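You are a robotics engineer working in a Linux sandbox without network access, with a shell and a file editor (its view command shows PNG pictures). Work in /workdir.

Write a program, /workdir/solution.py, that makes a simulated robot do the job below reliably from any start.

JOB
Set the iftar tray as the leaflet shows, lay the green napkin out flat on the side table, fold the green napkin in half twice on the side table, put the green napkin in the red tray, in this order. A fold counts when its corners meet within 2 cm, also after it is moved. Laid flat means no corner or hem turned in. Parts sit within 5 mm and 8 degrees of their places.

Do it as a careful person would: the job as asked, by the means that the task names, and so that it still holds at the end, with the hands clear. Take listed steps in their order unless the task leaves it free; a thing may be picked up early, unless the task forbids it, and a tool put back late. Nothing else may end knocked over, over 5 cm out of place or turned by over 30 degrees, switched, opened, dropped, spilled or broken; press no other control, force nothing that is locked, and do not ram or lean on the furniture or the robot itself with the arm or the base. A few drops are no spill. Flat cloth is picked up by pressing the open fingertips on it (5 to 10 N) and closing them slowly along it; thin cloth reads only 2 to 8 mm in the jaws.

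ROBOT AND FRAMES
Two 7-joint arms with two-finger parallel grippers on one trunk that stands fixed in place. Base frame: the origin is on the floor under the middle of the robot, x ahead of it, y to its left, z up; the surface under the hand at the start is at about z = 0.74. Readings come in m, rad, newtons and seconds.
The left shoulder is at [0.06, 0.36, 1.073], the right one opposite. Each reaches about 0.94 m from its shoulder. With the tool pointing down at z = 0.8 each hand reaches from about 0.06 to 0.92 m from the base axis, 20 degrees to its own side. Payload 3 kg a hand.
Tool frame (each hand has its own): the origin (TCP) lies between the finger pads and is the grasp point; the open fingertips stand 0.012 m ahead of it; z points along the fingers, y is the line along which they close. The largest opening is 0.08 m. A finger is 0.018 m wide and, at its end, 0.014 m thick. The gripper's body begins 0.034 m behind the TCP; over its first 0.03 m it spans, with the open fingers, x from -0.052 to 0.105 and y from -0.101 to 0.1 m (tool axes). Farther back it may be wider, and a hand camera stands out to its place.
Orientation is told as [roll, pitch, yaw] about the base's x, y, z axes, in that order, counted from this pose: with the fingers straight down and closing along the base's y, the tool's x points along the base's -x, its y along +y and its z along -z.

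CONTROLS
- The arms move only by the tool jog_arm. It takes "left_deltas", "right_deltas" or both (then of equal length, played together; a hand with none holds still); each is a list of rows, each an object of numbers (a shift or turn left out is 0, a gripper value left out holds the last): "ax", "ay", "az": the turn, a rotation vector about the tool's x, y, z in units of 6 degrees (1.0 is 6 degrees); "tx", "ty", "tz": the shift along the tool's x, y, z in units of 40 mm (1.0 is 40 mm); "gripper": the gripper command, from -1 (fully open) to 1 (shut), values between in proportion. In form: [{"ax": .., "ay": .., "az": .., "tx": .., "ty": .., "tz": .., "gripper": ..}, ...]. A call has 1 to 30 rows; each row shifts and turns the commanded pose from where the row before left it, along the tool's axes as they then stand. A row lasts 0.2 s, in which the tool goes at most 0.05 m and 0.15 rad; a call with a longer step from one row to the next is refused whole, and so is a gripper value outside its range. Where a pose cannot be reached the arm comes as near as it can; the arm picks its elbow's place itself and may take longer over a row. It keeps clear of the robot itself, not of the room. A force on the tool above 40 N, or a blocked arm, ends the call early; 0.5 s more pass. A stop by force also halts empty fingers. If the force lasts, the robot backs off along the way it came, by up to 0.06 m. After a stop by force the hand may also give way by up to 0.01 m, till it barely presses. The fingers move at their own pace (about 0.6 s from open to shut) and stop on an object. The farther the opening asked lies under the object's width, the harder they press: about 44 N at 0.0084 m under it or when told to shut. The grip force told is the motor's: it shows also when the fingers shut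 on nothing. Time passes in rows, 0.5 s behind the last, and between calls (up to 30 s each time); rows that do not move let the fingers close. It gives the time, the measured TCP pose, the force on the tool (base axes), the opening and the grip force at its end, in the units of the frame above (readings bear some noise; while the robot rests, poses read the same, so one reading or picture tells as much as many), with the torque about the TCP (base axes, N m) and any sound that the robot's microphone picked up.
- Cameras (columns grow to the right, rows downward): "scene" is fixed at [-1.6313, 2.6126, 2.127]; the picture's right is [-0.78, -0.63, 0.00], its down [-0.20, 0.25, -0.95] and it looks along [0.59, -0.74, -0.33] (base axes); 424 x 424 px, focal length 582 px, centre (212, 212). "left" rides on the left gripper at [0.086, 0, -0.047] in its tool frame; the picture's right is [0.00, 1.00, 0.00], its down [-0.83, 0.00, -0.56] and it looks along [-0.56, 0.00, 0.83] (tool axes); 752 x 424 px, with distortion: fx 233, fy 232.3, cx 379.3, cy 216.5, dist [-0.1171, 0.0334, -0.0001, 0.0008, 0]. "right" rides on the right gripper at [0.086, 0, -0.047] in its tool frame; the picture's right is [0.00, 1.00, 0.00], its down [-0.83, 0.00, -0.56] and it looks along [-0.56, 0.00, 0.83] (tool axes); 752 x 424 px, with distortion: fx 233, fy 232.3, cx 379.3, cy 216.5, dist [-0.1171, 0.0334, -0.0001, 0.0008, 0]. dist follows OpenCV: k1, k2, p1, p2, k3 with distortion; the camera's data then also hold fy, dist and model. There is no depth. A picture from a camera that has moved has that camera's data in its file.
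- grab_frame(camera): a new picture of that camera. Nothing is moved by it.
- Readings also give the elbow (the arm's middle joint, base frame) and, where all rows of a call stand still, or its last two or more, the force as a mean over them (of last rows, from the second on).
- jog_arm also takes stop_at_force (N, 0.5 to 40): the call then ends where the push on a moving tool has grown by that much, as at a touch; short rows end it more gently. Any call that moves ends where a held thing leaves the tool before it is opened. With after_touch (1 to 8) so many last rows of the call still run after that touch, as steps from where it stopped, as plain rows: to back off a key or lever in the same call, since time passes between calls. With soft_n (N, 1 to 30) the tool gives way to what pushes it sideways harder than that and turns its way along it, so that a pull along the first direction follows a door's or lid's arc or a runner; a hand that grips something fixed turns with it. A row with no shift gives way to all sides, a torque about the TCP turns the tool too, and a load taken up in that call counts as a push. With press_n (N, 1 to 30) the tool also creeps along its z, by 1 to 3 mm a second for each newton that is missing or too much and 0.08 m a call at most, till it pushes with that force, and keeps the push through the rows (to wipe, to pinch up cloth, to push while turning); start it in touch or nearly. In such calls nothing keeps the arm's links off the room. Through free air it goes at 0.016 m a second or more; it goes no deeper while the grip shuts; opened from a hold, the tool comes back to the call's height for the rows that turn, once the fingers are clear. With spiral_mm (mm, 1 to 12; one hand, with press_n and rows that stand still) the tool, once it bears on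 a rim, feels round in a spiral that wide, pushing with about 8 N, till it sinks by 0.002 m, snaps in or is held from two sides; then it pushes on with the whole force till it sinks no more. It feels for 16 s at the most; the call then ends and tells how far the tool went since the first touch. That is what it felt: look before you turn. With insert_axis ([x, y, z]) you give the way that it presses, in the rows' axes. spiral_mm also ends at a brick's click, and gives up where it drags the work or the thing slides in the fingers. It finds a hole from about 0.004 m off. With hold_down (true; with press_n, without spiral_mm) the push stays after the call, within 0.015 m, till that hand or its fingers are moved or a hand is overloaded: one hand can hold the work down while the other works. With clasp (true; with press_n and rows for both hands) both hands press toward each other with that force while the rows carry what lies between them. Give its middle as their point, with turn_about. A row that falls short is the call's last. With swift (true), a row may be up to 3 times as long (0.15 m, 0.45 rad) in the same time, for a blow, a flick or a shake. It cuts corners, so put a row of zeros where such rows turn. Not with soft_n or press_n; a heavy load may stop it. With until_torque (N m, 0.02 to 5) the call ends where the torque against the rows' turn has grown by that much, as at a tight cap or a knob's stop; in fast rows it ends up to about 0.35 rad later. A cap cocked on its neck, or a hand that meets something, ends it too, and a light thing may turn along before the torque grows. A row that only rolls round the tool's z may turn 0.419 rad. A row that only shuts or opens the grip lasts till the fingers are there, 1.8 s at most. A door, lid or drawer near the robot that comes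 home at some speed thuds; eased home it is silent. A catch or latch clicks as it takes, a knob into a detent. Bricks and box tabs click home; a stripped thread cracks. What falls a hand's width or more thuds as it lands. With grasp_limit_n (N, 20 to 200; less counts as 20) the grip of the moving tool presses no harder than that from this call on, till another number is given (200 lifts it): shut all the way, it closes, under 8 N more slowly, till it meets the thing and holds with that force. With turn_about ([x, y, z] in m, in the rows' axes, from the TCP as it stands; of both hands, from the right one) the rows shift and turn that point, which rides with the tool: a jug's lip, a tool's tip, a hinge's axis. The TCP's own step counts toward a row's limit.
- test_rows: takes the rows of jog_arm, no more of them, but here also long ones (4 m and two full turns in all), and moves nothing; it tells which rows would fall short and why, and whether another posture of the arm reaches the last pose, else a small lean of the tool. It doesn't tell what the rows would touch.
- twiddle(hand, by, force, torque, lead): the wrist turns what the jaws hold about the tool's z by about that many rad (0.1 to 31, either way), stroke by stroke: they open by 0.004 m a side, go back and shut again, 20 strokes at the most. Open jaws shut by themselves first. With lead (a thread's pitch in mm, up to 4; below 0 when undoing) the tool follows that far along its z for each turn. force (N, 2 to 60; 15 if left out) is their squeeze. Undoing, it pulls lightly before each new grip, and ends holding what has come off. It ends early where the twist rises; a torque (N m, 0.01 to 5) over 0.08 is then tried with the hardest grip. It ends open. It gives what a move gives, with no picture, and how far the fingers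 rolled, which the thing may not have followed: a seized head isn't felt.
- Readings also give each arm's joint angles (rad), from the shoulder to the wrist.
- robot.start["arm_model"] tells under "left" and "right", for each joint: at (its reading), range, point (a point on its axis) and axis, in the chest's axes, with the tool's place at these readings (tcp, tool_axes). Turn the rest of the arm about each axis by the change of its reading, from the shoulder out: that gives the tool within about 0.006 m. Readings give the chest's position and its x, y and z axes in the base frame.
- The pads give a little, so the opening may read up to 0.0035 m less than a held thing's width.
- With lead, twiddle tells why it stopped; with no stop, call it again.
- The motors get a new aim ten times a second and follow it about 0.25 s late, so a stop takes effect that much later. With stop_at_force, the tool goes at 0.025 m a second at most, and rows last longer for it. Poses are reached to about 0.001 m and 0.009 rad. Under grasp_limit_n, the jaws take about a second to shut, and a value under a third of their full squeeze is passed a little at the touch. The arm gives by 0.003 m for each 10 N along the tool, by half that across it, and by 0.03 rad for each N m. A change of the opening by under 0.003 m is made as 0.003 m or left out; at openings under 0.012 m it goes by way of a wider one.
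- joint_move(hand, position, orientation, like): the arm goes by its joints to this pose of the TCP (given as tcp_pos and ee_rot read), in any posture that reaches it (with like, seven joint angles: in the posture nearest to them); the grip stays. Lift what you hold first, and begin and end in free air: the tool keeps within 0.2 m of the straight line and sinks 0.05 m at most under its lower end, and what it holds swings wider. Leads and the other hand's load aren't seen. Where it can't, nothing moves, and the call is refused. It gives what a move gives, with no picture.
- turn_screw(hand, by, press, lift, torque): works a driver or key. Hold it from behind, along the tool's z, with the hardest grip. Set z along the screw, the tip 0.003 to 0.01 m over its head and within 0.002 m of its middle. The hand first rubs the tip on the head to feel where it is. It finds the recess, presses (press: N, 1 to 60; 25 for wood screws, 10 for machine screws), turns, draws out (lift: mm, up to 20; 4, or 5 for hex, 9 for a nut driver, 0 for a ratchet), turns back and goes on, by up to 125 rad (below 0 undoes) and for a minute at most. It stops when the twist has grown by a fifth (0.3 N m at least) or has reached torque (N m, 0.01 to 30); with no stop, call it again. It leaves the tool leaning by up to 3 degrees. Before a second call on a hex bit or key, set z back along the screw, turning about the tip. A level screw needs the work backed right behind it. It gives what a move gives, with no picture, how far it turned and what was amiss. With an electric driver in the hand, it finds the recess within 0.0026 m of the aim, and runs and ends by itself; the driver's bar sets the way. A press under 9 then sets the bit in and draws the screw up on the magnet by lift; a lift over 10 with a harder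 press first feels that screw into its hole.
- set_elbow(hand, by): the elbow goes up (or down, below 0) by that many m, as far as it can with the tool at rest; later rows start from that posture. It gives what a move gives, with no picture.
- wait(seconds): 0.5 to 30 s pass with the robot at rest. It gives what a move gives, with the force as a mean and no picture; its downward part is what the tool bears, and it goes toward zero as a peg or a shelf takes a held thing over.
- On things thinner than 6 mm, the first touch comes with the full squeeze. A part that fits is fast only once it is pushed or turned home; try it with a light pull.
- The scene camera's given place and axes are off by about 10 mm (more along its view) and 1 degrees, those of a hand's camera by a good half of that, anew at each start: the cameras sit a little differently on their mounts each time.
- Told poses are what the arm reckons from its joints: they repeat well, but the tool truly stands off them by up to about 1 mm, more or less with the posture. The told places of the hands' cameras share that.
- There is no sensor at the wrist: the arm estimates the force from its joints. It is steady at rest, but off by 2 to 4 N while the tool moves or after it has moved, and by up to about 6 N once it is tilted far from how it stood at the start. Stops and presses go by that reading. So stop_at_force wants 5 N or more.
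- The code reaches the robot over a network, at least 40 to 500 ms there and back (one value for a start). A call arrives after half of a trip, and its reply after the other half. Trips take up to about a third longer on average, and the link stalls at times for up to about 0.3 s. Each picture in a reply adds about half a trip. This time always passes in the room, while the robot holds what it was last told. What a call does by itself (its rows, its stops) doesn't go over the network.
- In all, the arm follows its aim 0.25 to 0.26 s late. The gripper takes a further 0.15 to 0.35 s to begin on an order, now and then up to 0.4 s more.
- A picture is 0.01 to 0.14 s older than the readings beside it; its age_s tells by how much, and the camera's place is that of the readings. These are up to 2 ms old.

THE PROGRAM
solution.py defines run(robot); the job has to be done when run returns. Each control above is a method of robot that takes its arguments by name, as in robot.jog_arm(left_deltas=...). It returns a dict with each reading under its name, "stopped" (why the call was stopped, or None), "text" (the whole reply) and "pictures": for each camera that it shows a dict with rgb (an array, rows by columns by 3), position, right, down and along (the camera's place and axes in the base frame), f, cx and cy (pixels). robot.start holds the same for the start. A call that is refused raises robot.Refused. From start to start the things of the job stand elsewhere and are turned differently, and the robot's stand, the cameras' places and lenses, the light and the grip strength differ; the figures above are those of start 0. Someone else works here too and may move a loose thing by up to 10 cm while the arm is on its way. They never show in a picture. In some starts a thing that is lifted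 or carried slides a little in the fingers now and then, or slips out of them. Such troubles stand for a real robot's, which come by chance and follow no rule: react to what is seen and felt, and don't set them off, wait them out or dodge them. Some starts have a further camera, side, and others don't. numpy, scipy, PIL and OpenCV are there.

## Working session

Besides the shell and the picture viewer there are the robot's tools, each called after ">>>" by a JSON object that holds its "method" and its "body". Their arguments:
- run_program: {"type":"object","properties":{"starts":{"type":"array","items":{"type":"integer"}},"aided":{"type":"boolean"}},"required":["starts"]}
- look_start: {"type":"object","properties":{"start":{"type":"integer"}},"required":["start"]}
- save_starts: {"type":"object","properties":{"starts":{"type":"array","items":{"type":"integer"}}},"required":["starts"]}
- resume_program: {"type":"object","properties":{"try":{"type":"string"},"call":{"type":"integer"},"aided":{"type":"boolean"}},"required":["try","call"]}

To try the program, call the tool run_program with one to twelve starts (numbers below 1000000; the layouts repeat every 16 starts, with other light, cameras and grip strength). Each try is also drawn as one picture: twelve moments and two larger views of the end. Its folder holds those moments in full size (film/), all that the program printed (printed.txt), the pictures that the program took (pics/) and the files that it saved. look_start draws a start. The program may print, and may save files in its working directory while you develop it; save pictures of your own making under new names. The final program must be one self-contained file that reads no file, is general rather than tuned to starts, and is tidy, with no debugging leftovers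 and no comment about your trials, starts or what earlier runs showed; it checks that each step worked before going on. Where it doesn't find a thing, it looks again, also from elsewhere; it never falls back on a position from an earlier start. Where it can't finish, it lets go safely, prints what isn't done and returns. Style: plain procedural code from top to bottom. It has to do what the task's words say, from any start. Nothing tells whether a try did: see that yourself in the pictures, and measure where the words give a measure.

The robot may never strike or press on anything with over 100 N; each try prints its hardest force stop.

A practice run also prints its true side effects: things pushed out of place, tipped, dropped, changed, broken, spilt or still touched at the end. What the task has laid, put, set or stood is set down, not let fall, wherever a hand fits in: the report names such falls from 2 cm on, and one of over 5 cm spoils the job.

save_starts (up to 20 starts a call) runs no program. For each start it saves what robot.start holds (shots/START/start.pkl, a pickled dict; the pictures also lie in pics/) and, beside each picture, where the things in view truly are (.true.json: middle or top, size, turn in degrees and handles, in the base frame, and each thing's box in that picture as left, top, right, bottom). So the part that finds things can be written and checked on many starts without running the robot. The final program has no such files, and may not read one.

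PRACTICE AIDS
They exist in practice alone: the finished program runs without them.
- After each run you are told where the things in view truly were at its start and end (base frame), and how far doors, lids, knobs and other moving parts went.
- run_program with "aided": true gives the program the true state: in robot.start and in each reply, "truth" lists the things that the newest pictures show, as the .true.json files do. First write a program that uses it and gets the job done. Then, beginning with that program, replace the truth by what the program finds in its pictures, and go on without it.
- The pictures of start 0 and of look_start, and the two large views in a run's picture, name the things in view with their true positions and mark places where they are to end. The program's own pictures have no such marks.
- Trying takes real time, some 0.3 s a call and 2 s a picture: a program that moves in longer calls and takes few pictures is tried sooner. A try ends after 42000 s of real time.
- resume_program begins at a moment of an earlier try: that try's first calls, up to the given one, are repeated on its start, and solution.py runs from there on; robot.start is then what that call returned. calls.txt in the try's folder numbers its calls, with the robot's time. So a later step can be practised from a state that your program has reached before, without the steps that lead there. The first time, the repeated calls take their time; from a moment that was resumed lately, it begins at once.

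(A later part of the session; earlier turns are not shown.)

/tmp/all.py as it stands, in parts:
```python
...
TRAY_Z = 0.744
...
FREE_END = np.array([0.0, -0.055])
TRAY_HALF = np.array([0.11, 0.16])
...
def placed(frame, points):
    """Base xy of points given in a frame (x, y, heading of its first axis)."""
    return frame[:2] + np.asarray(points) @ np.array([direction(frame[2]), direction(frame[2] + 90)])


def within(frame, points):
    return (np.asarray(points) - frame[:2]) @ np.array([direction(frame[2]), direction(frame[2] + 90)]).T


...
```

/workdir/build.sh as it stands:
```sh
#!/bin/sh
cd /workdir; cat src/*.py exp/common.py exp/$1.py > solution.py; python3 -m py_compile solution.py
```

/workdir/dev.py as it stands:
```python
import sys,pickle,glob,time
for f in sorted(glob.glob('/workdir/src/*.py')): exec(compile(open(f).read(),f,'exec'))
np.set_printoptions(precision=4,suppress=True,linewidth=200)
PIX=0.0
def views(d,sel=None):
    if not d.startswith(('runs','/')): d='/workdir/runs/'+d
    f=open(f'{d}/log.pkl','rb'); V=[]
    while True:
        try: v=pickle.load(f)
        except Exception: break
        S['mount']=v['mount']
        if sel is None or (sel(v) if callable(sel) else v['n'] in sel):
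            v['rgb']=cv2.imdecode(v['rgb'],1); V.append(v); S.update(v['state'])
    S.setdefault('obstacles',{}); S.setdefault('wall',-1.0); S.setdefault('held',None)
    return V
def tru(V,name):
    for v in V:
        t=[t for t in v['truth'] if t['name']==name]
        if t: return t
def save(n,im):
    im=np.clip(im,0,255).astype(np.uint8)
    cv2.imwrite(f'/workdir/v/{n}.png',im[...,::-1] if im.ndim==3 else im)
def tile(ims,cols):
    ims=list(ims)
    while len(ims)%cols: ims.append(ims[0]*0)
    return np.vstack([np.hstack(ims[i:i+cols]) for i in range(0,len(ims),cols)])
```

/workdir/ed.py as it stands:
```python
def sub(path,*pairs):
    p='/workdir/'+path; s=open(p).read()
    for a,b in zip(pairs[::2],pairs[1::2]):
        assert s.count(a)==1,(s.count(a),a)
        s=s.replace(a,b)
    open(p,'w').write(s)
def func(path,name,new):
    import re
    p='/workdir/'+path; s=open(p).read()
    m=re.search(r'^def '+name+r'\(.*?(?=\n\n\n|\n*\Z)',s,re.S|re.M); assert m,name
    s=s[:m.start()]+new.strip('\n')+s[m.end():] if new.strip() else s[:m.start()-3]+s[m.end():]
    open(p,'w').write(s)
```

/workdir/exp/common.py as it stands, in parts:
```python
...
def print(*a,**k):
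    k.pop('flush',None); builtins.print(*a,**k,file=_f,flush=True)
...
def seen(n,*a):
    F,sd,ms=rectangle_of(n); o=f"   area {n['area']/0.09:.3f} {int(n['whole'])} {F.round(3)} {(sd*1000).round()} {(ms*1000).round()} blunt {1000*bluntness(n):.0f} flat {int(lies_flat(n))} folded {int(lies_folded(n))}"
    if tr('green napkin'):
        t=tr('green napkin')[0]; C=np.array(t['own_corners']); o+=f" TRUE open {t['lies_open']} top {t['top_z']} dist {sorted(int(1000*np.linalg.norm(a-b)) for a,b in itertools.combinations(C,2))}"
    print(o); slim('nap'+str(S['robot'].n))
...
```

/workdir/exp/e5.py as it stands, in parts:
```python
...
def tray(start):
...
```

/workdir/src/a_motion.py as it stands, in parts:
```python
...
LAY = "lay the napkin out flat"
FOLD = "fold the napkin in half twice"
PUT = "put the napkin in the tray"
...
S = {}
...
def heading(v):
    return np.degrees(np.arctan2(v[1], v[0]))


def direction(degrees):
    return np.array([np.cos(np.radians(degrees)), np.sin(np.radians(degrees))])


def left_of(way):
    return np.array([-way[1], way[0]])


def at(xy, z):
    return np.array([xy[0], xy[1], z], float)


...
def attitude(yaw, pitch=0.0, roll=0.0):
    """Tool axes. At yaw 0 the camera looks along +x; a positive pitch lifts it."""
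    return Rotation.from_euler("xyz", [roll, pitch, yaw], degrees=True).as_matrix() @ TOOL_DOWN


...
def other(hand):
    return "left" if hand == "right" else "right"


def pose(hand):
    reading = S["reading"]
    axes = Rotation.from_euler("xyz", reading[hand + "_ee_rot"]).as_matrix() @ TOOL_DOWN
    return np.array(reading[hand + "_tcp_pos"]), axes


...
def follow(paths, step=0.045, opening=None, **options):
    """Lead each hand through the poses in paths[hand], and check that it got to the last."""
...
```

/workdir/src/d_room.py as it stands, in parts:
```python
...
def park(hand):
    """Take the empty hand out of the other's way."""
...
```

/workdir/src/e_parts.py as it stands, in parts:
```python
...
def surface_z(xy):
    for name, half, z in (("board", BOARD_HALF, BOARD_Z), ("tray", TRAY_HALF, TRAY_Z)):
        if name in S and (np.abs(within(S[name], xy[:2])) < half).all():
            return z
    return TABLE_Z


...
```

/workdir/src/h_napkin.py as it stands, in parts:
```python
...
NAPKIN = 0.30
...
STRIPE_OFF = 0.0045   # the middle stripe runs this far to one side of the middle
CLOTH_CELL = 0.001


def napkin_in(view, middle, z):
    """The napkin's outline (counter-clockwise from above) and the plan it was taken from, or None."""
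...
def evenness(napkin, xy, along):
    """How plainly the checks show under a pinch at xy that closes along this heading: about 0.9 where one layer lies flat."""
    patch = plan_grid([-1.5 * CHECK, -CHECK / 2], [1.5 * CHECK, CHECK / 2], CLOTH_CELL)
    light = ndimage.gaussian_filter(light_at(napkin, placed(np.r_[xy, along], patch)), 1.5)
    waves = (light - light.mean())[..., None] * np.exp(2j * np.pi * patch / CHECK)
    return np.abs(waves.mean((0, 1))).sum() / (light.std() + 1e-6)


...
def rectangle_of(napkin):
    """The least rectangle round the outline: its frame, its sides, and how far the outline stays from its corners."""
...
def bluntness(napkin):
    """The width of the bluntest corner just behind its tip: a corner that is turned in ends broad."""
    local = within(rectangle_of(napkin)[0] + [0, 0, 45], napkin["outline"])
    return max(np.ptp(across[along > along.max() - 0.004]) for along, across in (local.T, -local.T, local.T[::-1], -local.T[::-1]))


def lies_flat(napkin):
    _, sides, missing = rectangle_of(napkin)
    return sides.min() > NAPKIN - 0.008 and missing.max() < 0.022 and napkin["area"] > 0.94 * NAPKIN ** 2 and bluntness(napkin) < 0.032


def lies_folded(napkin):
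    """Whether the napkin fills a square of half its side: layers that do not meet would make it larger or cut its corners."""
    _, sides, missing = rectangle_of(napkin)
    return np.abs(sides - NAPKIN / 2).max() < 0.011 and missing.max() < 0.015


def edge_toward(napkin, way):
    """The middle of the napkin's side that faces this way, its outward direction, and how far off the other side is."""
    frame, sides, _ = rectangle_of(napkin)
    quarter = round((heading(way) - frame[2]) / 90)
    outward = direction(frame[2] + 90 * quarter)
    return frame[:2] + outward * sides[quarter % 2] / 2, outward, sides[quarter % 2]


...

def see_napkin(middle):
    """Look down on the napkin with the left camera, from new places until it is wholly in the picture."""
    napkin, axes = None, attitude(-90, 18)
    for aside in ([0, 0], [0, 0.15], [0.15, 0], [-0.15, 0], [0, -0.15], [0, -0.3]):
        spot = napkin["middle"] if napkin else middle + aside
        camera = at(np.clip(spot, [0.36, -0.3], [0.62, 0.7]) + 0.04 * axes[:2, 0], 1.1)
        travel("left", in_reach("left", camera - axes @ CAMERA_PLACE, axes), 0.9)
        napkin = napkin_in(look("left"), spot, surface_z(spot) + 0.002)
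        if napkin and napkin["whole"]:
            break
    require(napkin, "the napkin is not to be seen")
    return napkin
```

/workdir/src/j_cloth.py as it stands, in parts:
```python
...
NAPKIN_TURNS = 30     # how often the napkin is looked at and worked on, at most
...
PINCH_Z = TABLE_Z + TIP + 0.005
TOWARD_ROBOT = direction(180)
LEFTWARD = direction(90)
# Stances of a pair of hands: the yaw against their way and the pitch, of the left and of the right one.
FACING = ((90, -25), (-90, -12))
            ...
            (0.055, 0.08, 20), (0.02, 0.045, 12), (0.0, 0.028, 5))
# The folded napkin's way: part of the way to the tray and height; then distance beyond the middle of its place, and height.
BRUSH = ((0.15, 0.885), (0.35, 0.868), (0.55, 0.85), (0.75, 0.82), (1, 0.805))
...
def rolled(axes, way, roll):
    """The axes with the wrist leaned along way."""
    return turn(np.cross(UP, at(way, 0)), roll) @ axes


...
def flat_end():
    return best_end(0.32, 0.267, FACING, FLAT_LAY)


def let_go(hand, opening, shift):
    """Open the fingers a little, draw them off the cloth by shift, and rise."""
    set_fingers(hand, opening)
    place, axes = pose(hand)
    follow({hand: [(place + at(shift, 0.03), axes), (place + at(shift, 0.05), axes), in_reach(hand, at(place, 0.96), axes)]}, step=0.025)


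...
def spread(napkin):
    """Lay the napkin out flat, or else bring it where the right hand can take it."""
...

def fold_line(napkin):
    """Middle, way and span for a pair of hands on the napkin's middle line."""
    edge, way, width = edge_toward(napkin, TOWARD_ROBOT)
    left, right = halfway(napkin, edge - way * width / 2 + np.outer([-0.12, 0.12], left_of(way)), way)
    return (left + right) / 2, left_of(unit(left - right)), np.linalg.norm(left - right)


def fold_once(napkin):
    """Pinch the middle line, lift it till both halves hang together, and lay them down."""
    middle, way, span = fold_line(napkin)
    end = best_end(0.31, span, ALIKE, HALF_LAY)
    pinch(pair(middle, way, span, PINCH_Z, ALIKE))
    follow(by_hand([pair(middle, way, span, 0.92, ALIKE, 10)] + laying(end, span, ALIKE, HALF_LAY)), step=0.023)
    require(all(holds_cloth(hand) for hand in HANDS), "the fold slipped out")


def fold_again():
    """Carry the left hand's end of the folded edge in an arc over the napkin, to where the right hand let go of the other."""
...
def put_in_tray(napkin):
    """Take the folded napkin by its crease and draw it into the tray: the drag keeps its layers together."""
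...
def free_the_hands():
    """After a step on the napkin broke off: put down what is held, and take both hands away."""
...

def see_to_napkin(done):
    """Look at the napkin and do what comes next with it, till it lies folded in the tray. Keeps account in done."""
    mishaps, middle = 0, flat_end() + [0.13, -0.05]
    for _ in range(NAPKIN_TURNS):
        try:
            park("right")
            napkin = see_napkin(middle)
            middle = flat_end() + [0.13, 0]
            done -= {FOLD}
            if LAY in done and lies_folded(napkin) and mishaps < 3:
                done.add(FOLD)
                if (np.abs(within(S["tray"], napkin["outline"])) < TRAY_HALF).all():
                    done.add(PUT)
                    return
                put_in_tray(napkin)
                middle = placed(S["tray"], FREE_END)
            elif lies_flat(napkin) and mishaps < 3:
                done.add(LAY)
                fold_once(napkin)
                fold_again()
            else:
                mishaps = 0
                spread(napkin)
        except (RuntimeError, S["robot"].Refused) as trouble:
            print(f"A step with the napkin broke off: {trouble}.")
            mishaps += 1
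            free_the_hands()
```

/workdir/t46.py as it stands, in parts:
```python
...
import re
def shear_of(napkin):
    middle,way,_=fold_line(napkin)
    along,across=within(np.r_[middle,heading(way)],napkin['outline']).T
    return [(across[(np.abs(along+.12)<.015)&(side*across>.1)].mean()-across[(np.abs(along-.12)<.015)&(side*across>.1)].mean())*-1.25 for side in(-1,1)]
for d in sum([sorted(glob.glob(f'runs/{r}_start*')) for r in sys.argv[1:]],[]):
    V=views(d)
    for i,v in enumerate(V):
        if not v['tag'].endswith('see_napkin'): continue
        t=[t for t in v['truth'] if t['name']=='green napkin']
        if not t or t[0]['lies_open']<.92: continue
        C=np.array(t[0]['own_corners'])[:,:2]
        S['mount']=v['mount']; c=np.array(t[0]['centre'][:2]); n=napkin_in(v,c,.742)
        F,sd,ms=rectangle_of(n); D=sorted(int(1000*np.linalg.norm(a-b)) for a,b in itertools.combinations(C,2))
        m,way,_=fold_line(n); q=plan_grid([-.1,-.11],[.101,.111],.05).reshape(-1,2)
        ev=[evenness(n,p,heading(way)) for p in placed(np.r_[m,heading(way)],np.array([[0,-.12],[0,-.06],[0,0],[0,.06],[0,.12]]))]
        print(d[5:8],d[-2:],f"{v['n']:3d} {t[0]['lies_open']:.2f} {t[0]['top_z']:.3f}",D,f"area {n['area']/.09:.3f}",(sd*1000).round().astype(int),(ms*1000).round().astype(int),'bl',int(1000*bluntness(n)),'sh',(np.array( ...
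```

```bash
cd /workdir; tail -12 runs/094_start58/log.txt | cut -c1-330; grep -n "F let" -A4 runs/094_start58/log.txt | cut -c1-400; cat > t47.py <<'E'
exec(open('dev.py').read())
for d in sum([sorted(glob.glob(f'runs/{r}_start*')) for r in sys.argv[1:]],[]):
    for v in views(d,lambda v:v['tag'].endswith('see_napkin')):
        t=[t for t in v['truth'] if t['name']=='green napkin']
        if not t or not .22<t[0]['lies_open']<.33: continue
        C=np.array(t[0]['own_corners']); mx=int(1000*np.linalg.norm(C[:,None]-C,axis=2).max())
        if mx>110: continue
        S['mount']=v['mount']; c=np.array(t[0]['centre'][:2]); n=napkin_in(v,c,surface_z(c)+.002)
        F,sd,ms=rectangle_of(n)
        print(d[5:8],d[-2:],v['n'],'tray' if surface_z(c)==TRAY_Z else 'tabl',f"max {mx:3d} area {n['area']/.0225:.3f}",(sd*1000).round().astype(int),(ms*1000).round().astype(int),int(lies_folded(n)))
E
python3 t47.py 106 107 108 094 093 092 086 | sort -k6 -n
```

```text
move broke off: a pose is out of reach.
    ! 284 test_rows left hand would fall short: row 3 (row 3: joint 5, 6 at its end (1 is at the shoulder); short by 0.02 m and 0.0 rad; another posture of the arm reaches the last pose)
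move broke off: a pose is out of reach.
    ! 287 test_rows left hand would fall short: row 1, 2 (row 1: joint 5, 6 at its end (1 is at the shoulder); short by 0.01 m and 0.0 rad; another posture of the arm reaches the last pose)
move broke off: a pose is out of reach.
    ! 288 set_elbow left hand out of reach, approached as far as the arm can: row 1
    ! 289 test_rows left hand would fall short: row 1, 2, 3, 5, 7, 9, 12, 15, 18, 21 (row 1: joint 5, 6 at its end (1 is at the shoulder); short by 0.01 m and 0.0 rad; another posture of the arm reaches the last pose)
travel broke off: a pose is out of reach.
   joints swung [-0.61 -0.28 -0.02  2.44 -0.    0.99 -1.41] [ 0.37 -0.67 -0.4   2.55 -0.26  1.24 -0.39] [0.05 0.36 1.4 ] [-0.06 -0.44  1.37]
  [pic 47 left call 295 t 463.0 see_napkin]
see_napkin call 295 t 463.0: [0.505  0.3269] -> {..}
   area 0.491 1 [ 0.458  0.289 90.   ] [309. 148.] [3. 3. 8. 4.] blunt 13 flat 0 folded 0 TRUE open 0.51 top 0.755 dist [4, 5, 304, 305, 306, 307]
76:  F let L [5, 0, 1] R [5, -2, 0] wid [307, 305] mid [123, 286, -169] 0.0018 0.08
77-    ! 266 test_rows left hand would fall short: row 6, 7, 8, 9, 10, 11, 12, 13, 14, 15, 16 (row 6: joint 5, 6 at its end (1 is at the shoulder); short by 0.016 m and 0.14 rad; another posture of the arm reaches the last pose)
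78-broke a pose is out of reach
79-    ! 275 test_rows left hand would fall short: row 5, 6 (row 5: joint 5, 6 at its end (1 is at the shoulder); short by 0.009 m and 0.017 rad; another posture of the arm reaches the last pose)
80-trail_down broke off: a pose is out of reach.
107 57 0 tabl max   8 area 1.037 [159 156] [7 5 6 9] 1
093 63 70 tabl max   9 area 0.992 [156 147] [2 3 4 4] 1
086 56 72 tabl max  10 area 0.985 [154 153] [ 9  4  5 12] 1
086 68 75 tabl max  10 area 0.995 [156 152] [6 4 4 8] 1
093 63 72 tray max  10 area 0.963 [150 147] [3 3 3 3] 1
094 49 27 tray max  10 area 0.984 [154 152] [8 3 4 8] 1
094 53 27 tray max  10 area 0.955 [150 148] [4 2 2 4] 1
108 60 3 tabl max  10 area 1.045 [161 156] [ 8  4  7 11] 1
094 56 25 tabl max  11 area 0.993 [154 153] [6 5 4 7] 1
086 68 77 tray max  12 area 0.965 [153 150] [7 2 4 8] 1
093 56 77 tabl max  12 area 0.989 [155 153] [ 5  5  4 12] 1
094 56 27 tray max  12 area 0.961 [153 152] [7 2 5 6] 1
093 68 101 tray max  13 area 0.966 [151 150] [7 2 4 7] 1
093 68 99 tabl max  13 area 1.009 [155 154] [7 4 5 5] 1
094 63 84 tabl max  13 area 1.038 [156 155] [4 4 2 5] 1
086 56 74 tray max  14 area 0.956 [151 149] [3 2 4 5] 1
094 68 27 tray max  14 area 0.965 [152 149] [7 2 3 6] 1
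094 49 25 tabl max  15 area 0.988 [156 152] [6 8 4 7] 1
094 68 25 tabl max  15 area 1.016 [156 154] [7 5 6 5] 1
086 60 105 tray max  16 area 1.027 [158 153] [ 5  3  3 13] 1
092 49 118 tray max  16 area 0.970 [154 151] [9 4 4 7] 1
093 62 99 tray max  16 area 0.994 [156 152] [4 5 3 5] 1
106 62 0 tabl max  16 area 1.025 [156 155] [ 6  3  5 13] 1
094 53 25 tabl max  17 area 0.991 [154 152] [7 7 3 9] 1
093 56 79 tray max  18 area 1.024 [157 153] [4 6 3 4] 1
093 59 160 tabl max  18 area 0.990 [154 151] [10  9  6  4] 1
094 59 109 tray max  18 area 1.001 [157 154] [9 7 7 8] 1
086 58 117 tabl max  19 area 0.988 [154 152] [4 9 3 5] 1
086 58 119 tray max  19 area 0.966 [152 150] [7 3 3 7] 1
092 49 116 tabl max  19 area 1.001 [155 153] [4 2 4 7] 1
093 59 162 tray max  19 area 1.031 [162 152] [11 12  7  9] 0
094 60 25 tabl max  19 area 0.983 [157 151] [ 5  8 12  5] 1
094 60 27 tray max  19 area 0.963 [159 148] [10  6  4 11] 1
086 60 103 tabl max  20 area 1.002 [159 154] [ 9  5  5 14] 1
093 53 101 tabl max  20 area 0.911 [153 150] [11  3  8 11] 1
094 62 27 tray max  20 area 0.984 [155 151] [7 2 5 6] 1
094 57 25 tabl max  21 area 0.985 [154 152] [9 5 5 5] 1
094 63 86 tray max  21 area 1.013 [159 150] [9 2 3 6] 1
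093 53 103 tray max  22 area 1.019 [160 154] [11 14  5  7] 1
093 55 106 tabl max  25 area 1.024 [157 157] [10  6  5  7] 1
094 55 25 tabl max  26 area 1.019 [155 155] [9 4 5 8] 1
094 57 27 tray max  26 area 0.952 [151 148] [4 5 3 4] 1
093 55 133 tabl max  27 area 1.005 [157 154] [ 4  3 10  5] 1
093 55 160 tabl max  27 area 1.011 [160 159] [15  2 10 17] 0
094 59 107 tabl max  28 area 1.013 [155 154] [ 3 12  8  6] 1
092 49 91 tray max  34 area 1.042 [169 151] [25 11  8 16] 0
093 62 97 tabl max  35 area 1.006 [157 151] [5 5 7 7] 1
094 55 27 tray max  42 area 1.080 [168 159] [11 14  4  9] 0
093 55 108 tray max  48 area 1.114 [172 161] [13 14  4 12] 0
093 55 135 tray max  62 area 1.053 [169 160] [16 28 16 16] 0
094 62 25 tabl max  89 area 1.029 [156 155] [10  4  3  4] 1
092 49 89 tabl max 100 area 0.978 [154 153] [ 3  2 12 14] 1
```

```bash
cd /workdir; sed -n 84,103p src/d_room.py; sed -n 163,181p src/d_room.py; grep -h -A1 "^fold_once\|^fold_again" runs/09[23]_start*/log.txt runs/086_start*/log.txt | grep -v "^--" | cut -c1-75 | paste - - | head -32; cat kin.py | head -50
```

```text
def wrist_of(hand, place, axes):
    """The wrist's place from the shoulder in this pose, and its twist and its bend in degrees, with the elbow upright."""
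    arm = place - 0.207 * axes[:, 2] - SHOULDER[hand]
    ahead = unit(at(arm, 0))
    outward = unit(ahead - axes[:, 2] * (ahead @ axes[:, 2]))
    wrist = arm - 0.088 * outward
    twist = heading([-outward @ axes[:, 0], -outward @ axes[:, 1]]) - (45 if hand == "right" else -45)
    slant = np.degrees(np.arccos(min((wrist @ wrist + 0.0476) / (0.786 * np.linalg.norm(wrist)), 1))) + 12
    return wrist, wrap(twist), heading([wrist @ ahead, wrist[2]]) - slant - heading([axes[:, 2] @ ahead, axes[2, 2]])


def reach_margin(hand, place, axes):
    """How far the pose lies inside the arm's reach, in metres; below 0 it is out of reach."""
    wrist, twist, _ = wrist_of(hand, place, axes)
    return min(0.705 - np.linalg.norm(wrist), np.linalg.norm(wrist) - FOLDED_ARM, (148 - abs(twist)) * 0.003)


def in_reach(hand, place, axes):
    """The pose at place, leaned toward or away from the shoulder as little as the arm needs."""
    place = np.asarray(place, float)
def swing_to(hand, place, axes, like=None):
    """Go to a pose in free air by the joints, ending with the elbow upright, or in a posture like the one given."""
    swing, twist = np.radians([bearing(hand, place - 0.2 * axes[:, 2]), angles_of(hand, axes)[0]]) * (1 if hand == "left" else -1)
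    S["reading"] = S["robot"].joint_move(
        hand=hand, position=place.tolist(), orientation=Rotation.from_matrix(axes @ TOOL_DOWN).as_euler("xyz").tolist(),
        like=like or [-swing, 0.0, 0.0, 2.2, 0.0, 1.0, twist - swing])
    require(not S["reading"]["stopped"], "a move by the joints was stopped")


def straighten(hand):
    """Stand the elbow of an empty hand upright again if it has drifted, so that it keeps off the wall and the other arm."""
    joints, (place, axes) = S["reading"][hand + "_joint angles"], pose(hand)
    if abs(joints[2]) > (0.5 if place[2] > 0.95 else 0.8) or abs(joints[4]) > 1.5 or S["reading"][hand + "_elbow"][1] < S["wall"] + 0.14:
        if place[2] > 0.95 or attempt(move, hand, *in_reach(hand, at(place, 0.96), axes)):
            attempt(swing_to, hand, *pose(hand))
        else:
            S["reading"] = S["robot"].set_elbow(hand=hand, by=0.1)


fold_once call 509 t 694.9: {..} -> None	   joints  [ 0.31  0.34 -0.04  2.73  0.32 -0.01  1.51] [ 0.56  0.6   0.21  
fold_again call 522 t 715.5: -> None	   joints  [ 0.09  0.02  0.58  2.37 -0.    0.76 -0.89] [-0.25 -0.33 -0.34  
fold_once call 674 t 948.1: {..} -> None	   joints  [ 0.35  0.35 -0.06  2.72  0.43 -0.01  1.43] [ 0.57  0.59  0.21  
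fold_again call 687 t 968.8: -> None	   joints  [ 0.19  0.02  0.48  2.36 -0.02  0.76 -0.88] [-0.24 -0.33 -0.34  
fold_once call 538 t 803.5: {..} -> None	   joints  [-0.1   0.3   0.03  2.82  0.07 -0.07  1.43] [ 0.99  0.7  -0.03  
fold_again call 551 t 826.0: -> None	   joints  [-0.36 -0.31  0.91  2.61  0.36  0.76 -1.31] [ 0.37 -0.62 -0.46  
fold_once call 540 t 913.9: {..} -> None	   joints  [ 0.16  0.33 -0.02  2.74  0.37 -0.02  1.34] [ 0.78  0.65  0.09  
fold_again call 553 t 938.7: -> None	   joints  [ 0.05 -0.09  0.54  2.47  0.07  0.75 -1.04] [ 0.07 -0.54 -0.37  
fold_once call 703 t 1225.1: {..} -> None	   joints  [ 0.02  0.32  0.    2.76 -0.1  -0.03  1.69] [ 0.84  0.65  0.03  
fold_again call 716 t 1250.6: -> None	   joints  [-0.56 -0.17  1.15  2.47  0.23  0.76 -1.16] [ 0.18 -0.55 -0.47  
fold_once call 868 t 1542.3: {..} -> None	   joints  [ 0.02  0.33  0.    2.76 -0.1  -0.03  1.69] [ 0.77  0.65  0.09  
fold_again call 881 t 1568.0: -> None	   joints  [-0.49 -0.15  1.08  2.47  0.19  0.75 -1.12] [ 0.07 -0.54 -0.36  
fold_once call 424 t 712.2: {..} -> None	   joints  [ 0.23  0.34 -0.05  2.74  0.01 -0.02  1.75] [ 0.49  0.61  0.29  
fold_again call 439 t 741.2: -> None	   joints  [-0.18  0.01  0.86  2.38 -0.01  0.75 -0.9 ] [-0.54 -0.35 -0.02  
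fold_once call 856 t 1168.7: {..} -> None	   joints  [ 0.08  0.33 -0.02  2.75 -0.1  -0.02  1.73] [ 0.47  0.69  0.36  
fold_again call 871 t 1193.1: -> None	   joints  [-0.43 -0.11  1.04  2.45  0.14  0.75 -1.07] [-0.44 -0.42 -0.02  
fold_once call 525 t 747.6: {..} -> None	   joints  [ 0.06  0.33 -0.02  2.76 -0.04 -0.04  1.66] [ 0.88  0.65 -0.01  
fold_again call 538 t 769.2: -> None	   joints  [-0.44 -0.14  1.03  2.47  0.18  0.75 -1.11] [ 0.2  -0.57 -0.49  
fold_once call 386 t 551.7: {..} -> None	   joints  [ 0.04  0.32 -0.03  2.79 -0.13 -0.05  1.71] [ 0.77  0.65  0.11  
fold_again call 399 t 573.4: -> None	   joints  [-0.48 -0.22  1.08  2.5   0.28  0.77 -1.19] [ 0.01 -0.47 -0.41  
fold_once call 522 t 672.2: {..} -> None	   joints  [ 0.38  0.35 -0.09  2.71  0.56  0.    1.3 ] [ 0.7   0.6   0.1   
fold_again call 535 t 692.8: -> None	   joints  [ 0.31 -0.01  0.34  2.39  0.    0.76 -0.91] [-0.07 -0.39 -0.46  
fold_once call 404 t 690.9: {..} -> None	   joints  [ 0.25  0.34 -0.06  2.73  0.03 -0.01  1.74] [ 0.58  0.6   0.2   
fold_again call 417 t 716.2: -> None	   joints  [-0.18  0.    0.85  2.38  0.    0.76 -0.9 ] [-0.19 -0.38 -0.36  
fold_once call 638 t 1035.6: {..} -> None	   joints  [-0.23  0.29  0.16  2.88  0.32 -0.12  1.17] [ 0.99  0.7   0.02  
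fold_again call 651 t 1058.8: -> None	   joints  [-0.05 -0.36  0.59  2.71  0.29  0.75 -1.28] [ 0.33 -0.61 -0.4   
fold_once call 531 t 785.8: {..} -> None	   joints  [-0.04  0.29  0.04  2.86  0.1  -0.09  1.47] [ 0.62  0.69  0.31  
fold_again call 545 t 809.7: -> None	   joints  [-0.27 -0.31  0.87  2.61  0.36  0.77 -1.25] [ 0.28 -0.6  -0.49  
fold_once call 425 t 563.0: {..} -> None	   joints  [ 0.4   0.34 -0.11  2.71  0.57  0.02  1.3 ] [ 0.67  0.6   0.13  
fold_again call 438 t 583.6: -> None	   joints  [ 0.28 -0.01  0.38  2.4   0.01  0.76 -0.92] [-0.13 -0.39 -0.4   
from dev import *
_st=pickle.load(open('/workdir/shots/0/start.pkl','rb')); AM=_st['arm_model']; CH=np.array([0,0,1.073])
def fk(h,q):
    m=AM[h]; R=np.eye(3); t=np.zeros(3); P=[];A=[]
    for p,a,d in zip(np.array(m['point']),np.array(m['axis']),q-np.array(m['at'])):
        P.append(R@p+t+CH); A.append(R@a); r=cv2.Rodrigues(unit(a)*d)[0]; t=t+R@(p-r@p); R=R@r
    return R@m['tcp']+t+CH,R@np.array(m['tool_axes']).T,np.array(P),np.array(A)
def ik(h,q,p,Ax,n=25):
    lo,hi=np.array(AM[h]['range']).T; q=q.copy()
    for i in range(n):
        x,R,P,A=fk(h,q); e=np.r_[p-x,0.3*Rotation.from_matrix(Ax@R.T).as_rotvec()]
        J=np.vstack([np.cross(A,x-P).T,0.3*A.T]); Ji=J.T@np.linalg.inv(J@J.T+1e-4*np.eye(6))
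        u=(2*q-lo-hi)/(hi-lo); g=-0.1*u**9; g[2]-=0.004*q[2]
        q=np.clip(q+np.clip(Ji@e+(np.eye(7)-Ji@J)@g,-.2,.2),lo,hi)
    return q,np.linalg.norm(e)
def walk(h,goals,q=None):
    q=np.array(AM[h]['at']) if q is None else q
    for p,Ax in goals:
        x,R=fk(h,q)[:2]; a,b=angles_of(h,R),angles_of(h,Ax); worst=0
        for s in np.linspace(0,1,16)[1:]:
            q,e=ik(h,q,x+s*(np.array(p)-x),axes_of(a+s*(b-a)),12); worst=max(worst,e)
    return q,worst
if __name__=='__main__':
  print(AM['left']['range'][6])
  for h,sg in (('right',1),('left',-1)):
    for y in (0.05,0.2,0.35):
      for z,pitch,tw in ((1.05,-90,0),(1.05,-135,0),(1.35,-90,180),(1.35,-45,0)):
        out=[]
        for yaw in (-20,10,40,70,100,130):
            A=attitude(sg*yaw,pitch)@turn(UP,tw)
            q,e=walk(h,[([0.48,y,z],attitude(sg*yaw,-60)),([0.48,y,z],A)]); out.append(f'{yaw}:'+('ok ' if e<0.004 else '-- ')+f'{q[4]:+.1f} {q[6]:+.1f}')
        print(h,y,z,pitch,tw,' | '.join(out))
```

```bash
cd /workdir; python3 - <<'E'
from ed import *
func('src/j_cloth.py','fold_again','''def fold_again(shear):
    """Carry the left hand's end of the folded edge in a low arc over the napkin, to where the right hand let go of the other.

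    The arc ends a little beyond that, the more so the more the shear has set off the first two layers."""
    beyond = np.array([0, SWING_BEYOND - shear / 3, 0])
    start, end = pose("left")[0], pose("right")[0] - 2 * beyond
    let_go("right", 0.02, 0.004 * TOWARD_ROBOT)
    park("right")
    path = []
    for angle in range(10, 181, 10):
        rise, roll = (np.interp(angle, *np.transpose(SWING)[[0, column]]) for column in (1, 2))
        radius = np.sqrt(np.sum((end - start) ** 2) / 4 - rise ** 2)
        path.append(((start + end) / 2 + at(radius * direction(90 - angle), rise), rolled(attitude(90 - angle), direction(-angle), roll)))
    follow({"left": path}, step=0.02)
    let_go("left", 0.02, 0.004 * TOWARD_ROBOT)
''')
sub('src/j_cloth.py',"# The folded napkin's way:","""# The arc of the second fold: degrees gone, height gained, and the hand's roll.
SWING = ((0, 0, 0), (30, 0.04, 0), (60, 0.051, 0), (80, 0.058, 12), (100, 0.05, 25), (140, 0.035, 22), (160, 0.018, 20), (180, 0, 10))
SWING_BEYOND = 0.003
# The folded napkin's way:""")
s=open('src/j_cloth.py').read()
a=s.index('def fold_line'); b=s.index('def fold_once')
fl=s[a:b]; open('src/j_cloth.py','w').write(s[:a]+s[b:])
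sub('src/j_cloth.py','''TOWARD_ROBOT = direction(180)
LEFTWARD = direction(90)
''','')
sub('src/h_napkin.py','CLOTH_CELL = 0.001\n','CLOTH_CELL = 0.001\nTOWARD_ROBOT = direction(180)\nLEFTWARD = direction(90)\n')
sub('src/h_napkin.py','def see_napkin(',fl+'''def shear_of(napkin):
    """How far the far hem of the flat napkin is set off to the left against the near one, across its middle line."""
    middle, way, _ = fold_line(napkin)
    along, across = within(np.r_[middle, heading(-way)], napkin["outline"]).T
    return sum(end * across[(np.abs(along - 0.12 * end) < 0.015) & (side * across > 0.1)].mean() for end in (1, -1) for side in (1, -1)) * 0.625


def lies_flat(napkin, leeway):
    """Whether the napkin lies open and square, with no ridge on its middle line. The white of a stripe may clip one corner."""
    _, sides, missing = rectangle_of(napkin)
    if sides.min() < NAPKIN - 0.006 or napkin["area"] < (0.97 - 2 * leeway) * NAPKIN ** 2 or bluntness(napkin) > 0.03:
        return False
    middle, way, _ = fold_line(napkin)
    even = min(evenness(napkin, middle + aside * left_of(way), heading(way)) for aside in np.linspace(-0.12, 0.12, 5)) > 0.76
    return even and (np.sort(missing)[2:] < [0.0125 + leeway / 2, 0.02]).all() and abs(shear_of(napkin)) < 0.012 + leeway


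def lies_folded(napkin, leeway):
    """Whether the napkin fills a square of half its side: layers that do not meet would make it larger or cut its corners."""
    _, sides, missing = rectangle_of(napkin)
    return np.abs(sides - NAPKIN / 2).max() < 0.009 + leeway and missing.max() < 0.015


def see_napkin(''')
s=open('src/h_napkin.py').read()
a=s.index('def lies_flat(napkin):'); b=s.index('def edge_toward'); open('src/h_napkin.py','w').write(s[:a]+s[b:])
func('src/j_cloth.py','see_to_napkin','''def see_to_napkin(done):
    """Look at the napkin and do what comes next with it, till it lies folded in the tray. Keeps account in done."""
    mishaps, middle = 0, flat_end() + [0.13, -0.05]
    for turns in range(NAPKIN_TURNS):
        try:
            park("right")
            napkin = see_napkin(middle)
            middle = flat_end() + [0.13, 0]
            in_tray = (np.abs(within(S["tray"], napkin["outline"])) < TRAY_HALF).all()
            done -= {FOLD}
            if LAY in done and lies_folded(napkin, 0.0 if in_tray else 0.006) and mishaps < 3:
                done.add(FOLD)
                if in_tray:
                    done.add(PUT)
                    return
                put_in_tray(napkin)
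                middle = placed(S["tray"], FREE_END)
            elif lies_flat(napkin, min(0.0005 * turns, 0.006)) and mishaps < 3:
                done.add(LAY)
                fold_once(napkin)
                fold_again(shear_of(napkin))
            else:
                mishaps = 0
                spread(napkin)
        except (RuntimeError, S["robot"].Refused) as trouble:
            print(f"A step with the napkin broke off: {trouble}.")
            mishaps += 1
            free_the_hands()
''')
sub('exp/common.py',"flat {int(lies_flat(n))} folded {int(lies_folded(n))}\"","flat {int(lies_flat(n,0))} folded {int(lies_folded(n,0))}\"+(f' shear {1000*shear_of(n):.0f}' if n['area']>.083 else '')")
E
sed -i 's/int(lies_flat(n))/int(lies_flat(n,.0005)),round(1000*SH(n))/; s/^def shear_of/SH=shear_of\ndef shear_of2/; s/np.array(shear_of(n))/np.array(shear_of2(n))/' t46.py; python3 t46.py 094 093 2>&1 | cut -c1-20,48-200 | head -24
```

```text
094 49  22 1.00 0.74 434] area 0.980 [303 302] [16  4  7  4] bl 25 sh [ -8 -10] ev 0.82 1 -9
094 53  22 1.00 0.75 426] area 0.981 [305 301] [ 6 15  3  7] bl 26 sh [-7 -8] ev 0.84 1 -7
094 54 118 0.96 0.75 434] area 0.962 [308 301] [11 17  5 29] bl 34 sh [-24 -15] ev 0.85 0 -20
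094 55  22 0.96 0.74 437] area 0.959 [305 302] [13 12 11  4] bl 25 sh [-18 -15] ev 0.82 0 -17
094 56  22 0.99 0.74 431] area 0.977 [303 299] [13  5  7  4] bl 25 sh [-1 -4] ev 0.85 1 -3
094 57  22 0.99 0.75 431] area 0.977 [303 302] [6 4 9 3] bl 9 sh [ -3 -11] ev 0.83 1 -7
094 58  44 0.97 0.75 428] area 0.973 [303 300] [ 5 16  6  3] bl 24 sh [ 0 -7] ev 0.83 1 -3
094 59 104 0.95 0.75 420] area 0.948 [308 293] [ 3 11 14 12] bl 23 sh [ -7 -12] ev 0.7 0 -9
094 60  22 1.00 0.74 431] area 0.992 [303 303] [5 3 5 4] bl 10 sh [-4 -7] ev 0.85 1 -5
094 62  22 0.99 0.75 435] area 0.970 [307 300] [11  9 14  2] bl 21 sh [-14 -17] ev 0.83 0 -15
094 63  81 0.99 0.75 434] area 0.980 [304 304] [ 3 15  3 16] bl 25 sh [-10 -17] ev 0.81 0 -13
094 68  22 0.98 0.74 434] area 0.983 [304 302] [8 1 7 4] bl 9 sh [-8 -9] ev 0.81 1 -8
093 53  98 0.96 0.75 432] area 0.953 [308 298] [13  2 12 13] bl 26 sh [-13 -22] ev 0.82 0 -17
093 54  84 0.94 0.74 422] area 0.916 [299 289] [ 6 17 14  2] bl 26 sh [  8 -12] ev 0.84 0 -2
093 55  81 0.94 0.76 425] area 0.912 [299 296] [ 2 17 16 16] bl 19 sh [  6 -29] ev 0.68 0 -12
093 55 103 0.99 0.74 436] area 0.976 [303 302] [ 2 11  2  7] bl 11 sh [-15  -9] ev 0.84 1 -12
093 55 130 1.00 0.74 434] area 0.991 [303 302] [4 4 3 8] bl 12 sh [ -2 -10] ev 0.85 1 -6
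093 55 157 0.98 0.74 430] area 0.979 [304 297] [4 7 4 7] bl 12 sh [-10  -8] ev 0.84 1 -9
093 56  74 0.99 0.74 434] area 0.984 [305 302] [ 6  3 17  4] bl 24 sh [ -8 -10] ev 0.86 1 -9
093 59 157 0.95 0.75 421] area 0.963 [306 299] [3 8 8 9] bl 11 sh [-5 -3] ev 0.85 0 -4
093 62  94 0.97 0.74 437] area 0.968 [308 300] [10 17  3 11] bl 22 sh [-16 -18] ev 0.83 0 -17
093 63  67 0.98 0.75 430] area 0.982 [303 302] [7 3 5 4] bl 10 sh [-6 -9] ev 0.82 1 -7
093 68  96 0.99 0.74 434] area 0.980 [303 301] [7 1 8 3] bl 9 sh [ -7 -11] ev 0.82 1 -9
```

```bash
cd /workdir; grep -n "def tray_truth" -A22 exp/common.py | cut -c1-260; grep -n "def spy_tray" -A14 exp/common.py | cut -c1-260; for f in runs/08[3-6]_start*/log.txt runs/09[23]_start*/log.txt; do echo -n "${f:5:11} "; grep "TRAY" $f | tail -1 | cut -c1-230; echo; done | grep TRAY | head -50
```

```text
92:def tray_truth():
93-    T=[t for t in tr('red tray') if 'centre' in t]
94-    if not T: return
95-    F=np.r_[T[0]['centre'][:2],T[0]['yaw']]; o=[]
96-    for k in NAME:
97-        for t in tr(NAME[k]):
98-            e=(within(F,t['centre'][:2])-(BOWL_RING if k in('bowl','date') else GLASS_RING))*1000
99-            if abs(e).max()<60: o.append(f"{k[:4]} {e.round(1)} z{t['centre'][2]} t{t['tilt']}"+(f" y{wrap(t['yaw']-F[2]-90,180):.0f}" if k=='date' else ''))
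100-    print('TRUE',' | '.join(o))
101-def wrapf(name,after):
102-    f=globals()[name]
103-    def g(*a,**k):
104-        r=f(*a,**k); after(r,*a); return r
105-    g.__name__=name; globals()[name]=g
106-def slim(name):
107-    cut=lambda p:dict(p,views=[{k:x for k,x in v.items() if k not in('lines','clear','yellowness')} for v in p.get('views',[])[:3]])
108-    pickle.dump(dict({k:v for k,v in S.items() if k not in('robot','reading','t0','npic')},loose=[cut(p) for p in S['loose']],set=[dict(p,views=[]) for p in S['set']]),open(f'{name}.pkl','wb'))
109-def spy_elbow():
110-    wrapf('elbow_keeps_off_wall',lambda r,rows:r or print('   ELBOW NO',S['robot'].n,len(rows),np.round(S['reading']['right_joint angles'],2),[f.name for f in traceback.extract_stack()][-7:-3]))
111-    wrapf('swing_to',lambda *a:jts('swung'))
112-def spy_tray():
113-    spy_elbow()
114-    def ref(r,views,*a):
112:def spy_tray():
113-    spy_elbow()
114-    def ref(r,views,*a):
115-        who=traceback.extract_stack()[-3].name
116-        if who not in('find_parts','measured','<genexpr>','find_board'): print('   fit',who,len(views),show(r))
117-    wrapf('refine',ref); wrapf('measured',ref)
118-    wrapf('survey',lambda *a:print('survey',' | '.join(show(p) for p in S['loose'])))
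119-    wrapf('set_fingers',lambda r,h,*a:rep(h,'   fingers'))
120-    wrapf('set_next_part',lambda *a:(print('SET',len(S['set']),'call',S['robot'].n),tray_truth(),slim('set'+str(S['robot'].n))))
121-    wrapf('look_round',lambda *a:(print('room',S['robot'].n,S['tray'],S['table'],S['wall'],[(t['top'][0]-.409,t['top'][1]+.6185) for t in tr('side table')[:1]],[(t['centre'],t['yaw']) for t in tr('red tray') if 'centre' in t]),slim('room')))
122-def seen(n,*a):
123-    F,sd,ms=rectangle_of(n); o=f"   area {n['area']/0.09:.3f} {int(n['whole'])} {F.round(3)} {(sd*1000).round()} {(ms*1000).round()} blunt {1000*bluntness(n):.0f} flat {int(lies_flat(n,0))} folded {int(lies_folded(n,0))}"+(f' shear {1000*shear_of(n):.0f}' 
124-    if tr('green napkin'):
125-        t=tr('green napkin')[0]; C=np.array(t['own_corners']); o+=f" TRUE open {t['lies_open']} top {t['top_z']} dist {sorted(int(1000*np.linalg.norm(a-b)) for a,b in itertools.combinations(C,2))}"
126-    print(o); slim('nap'+str(S['robot'].n))
```

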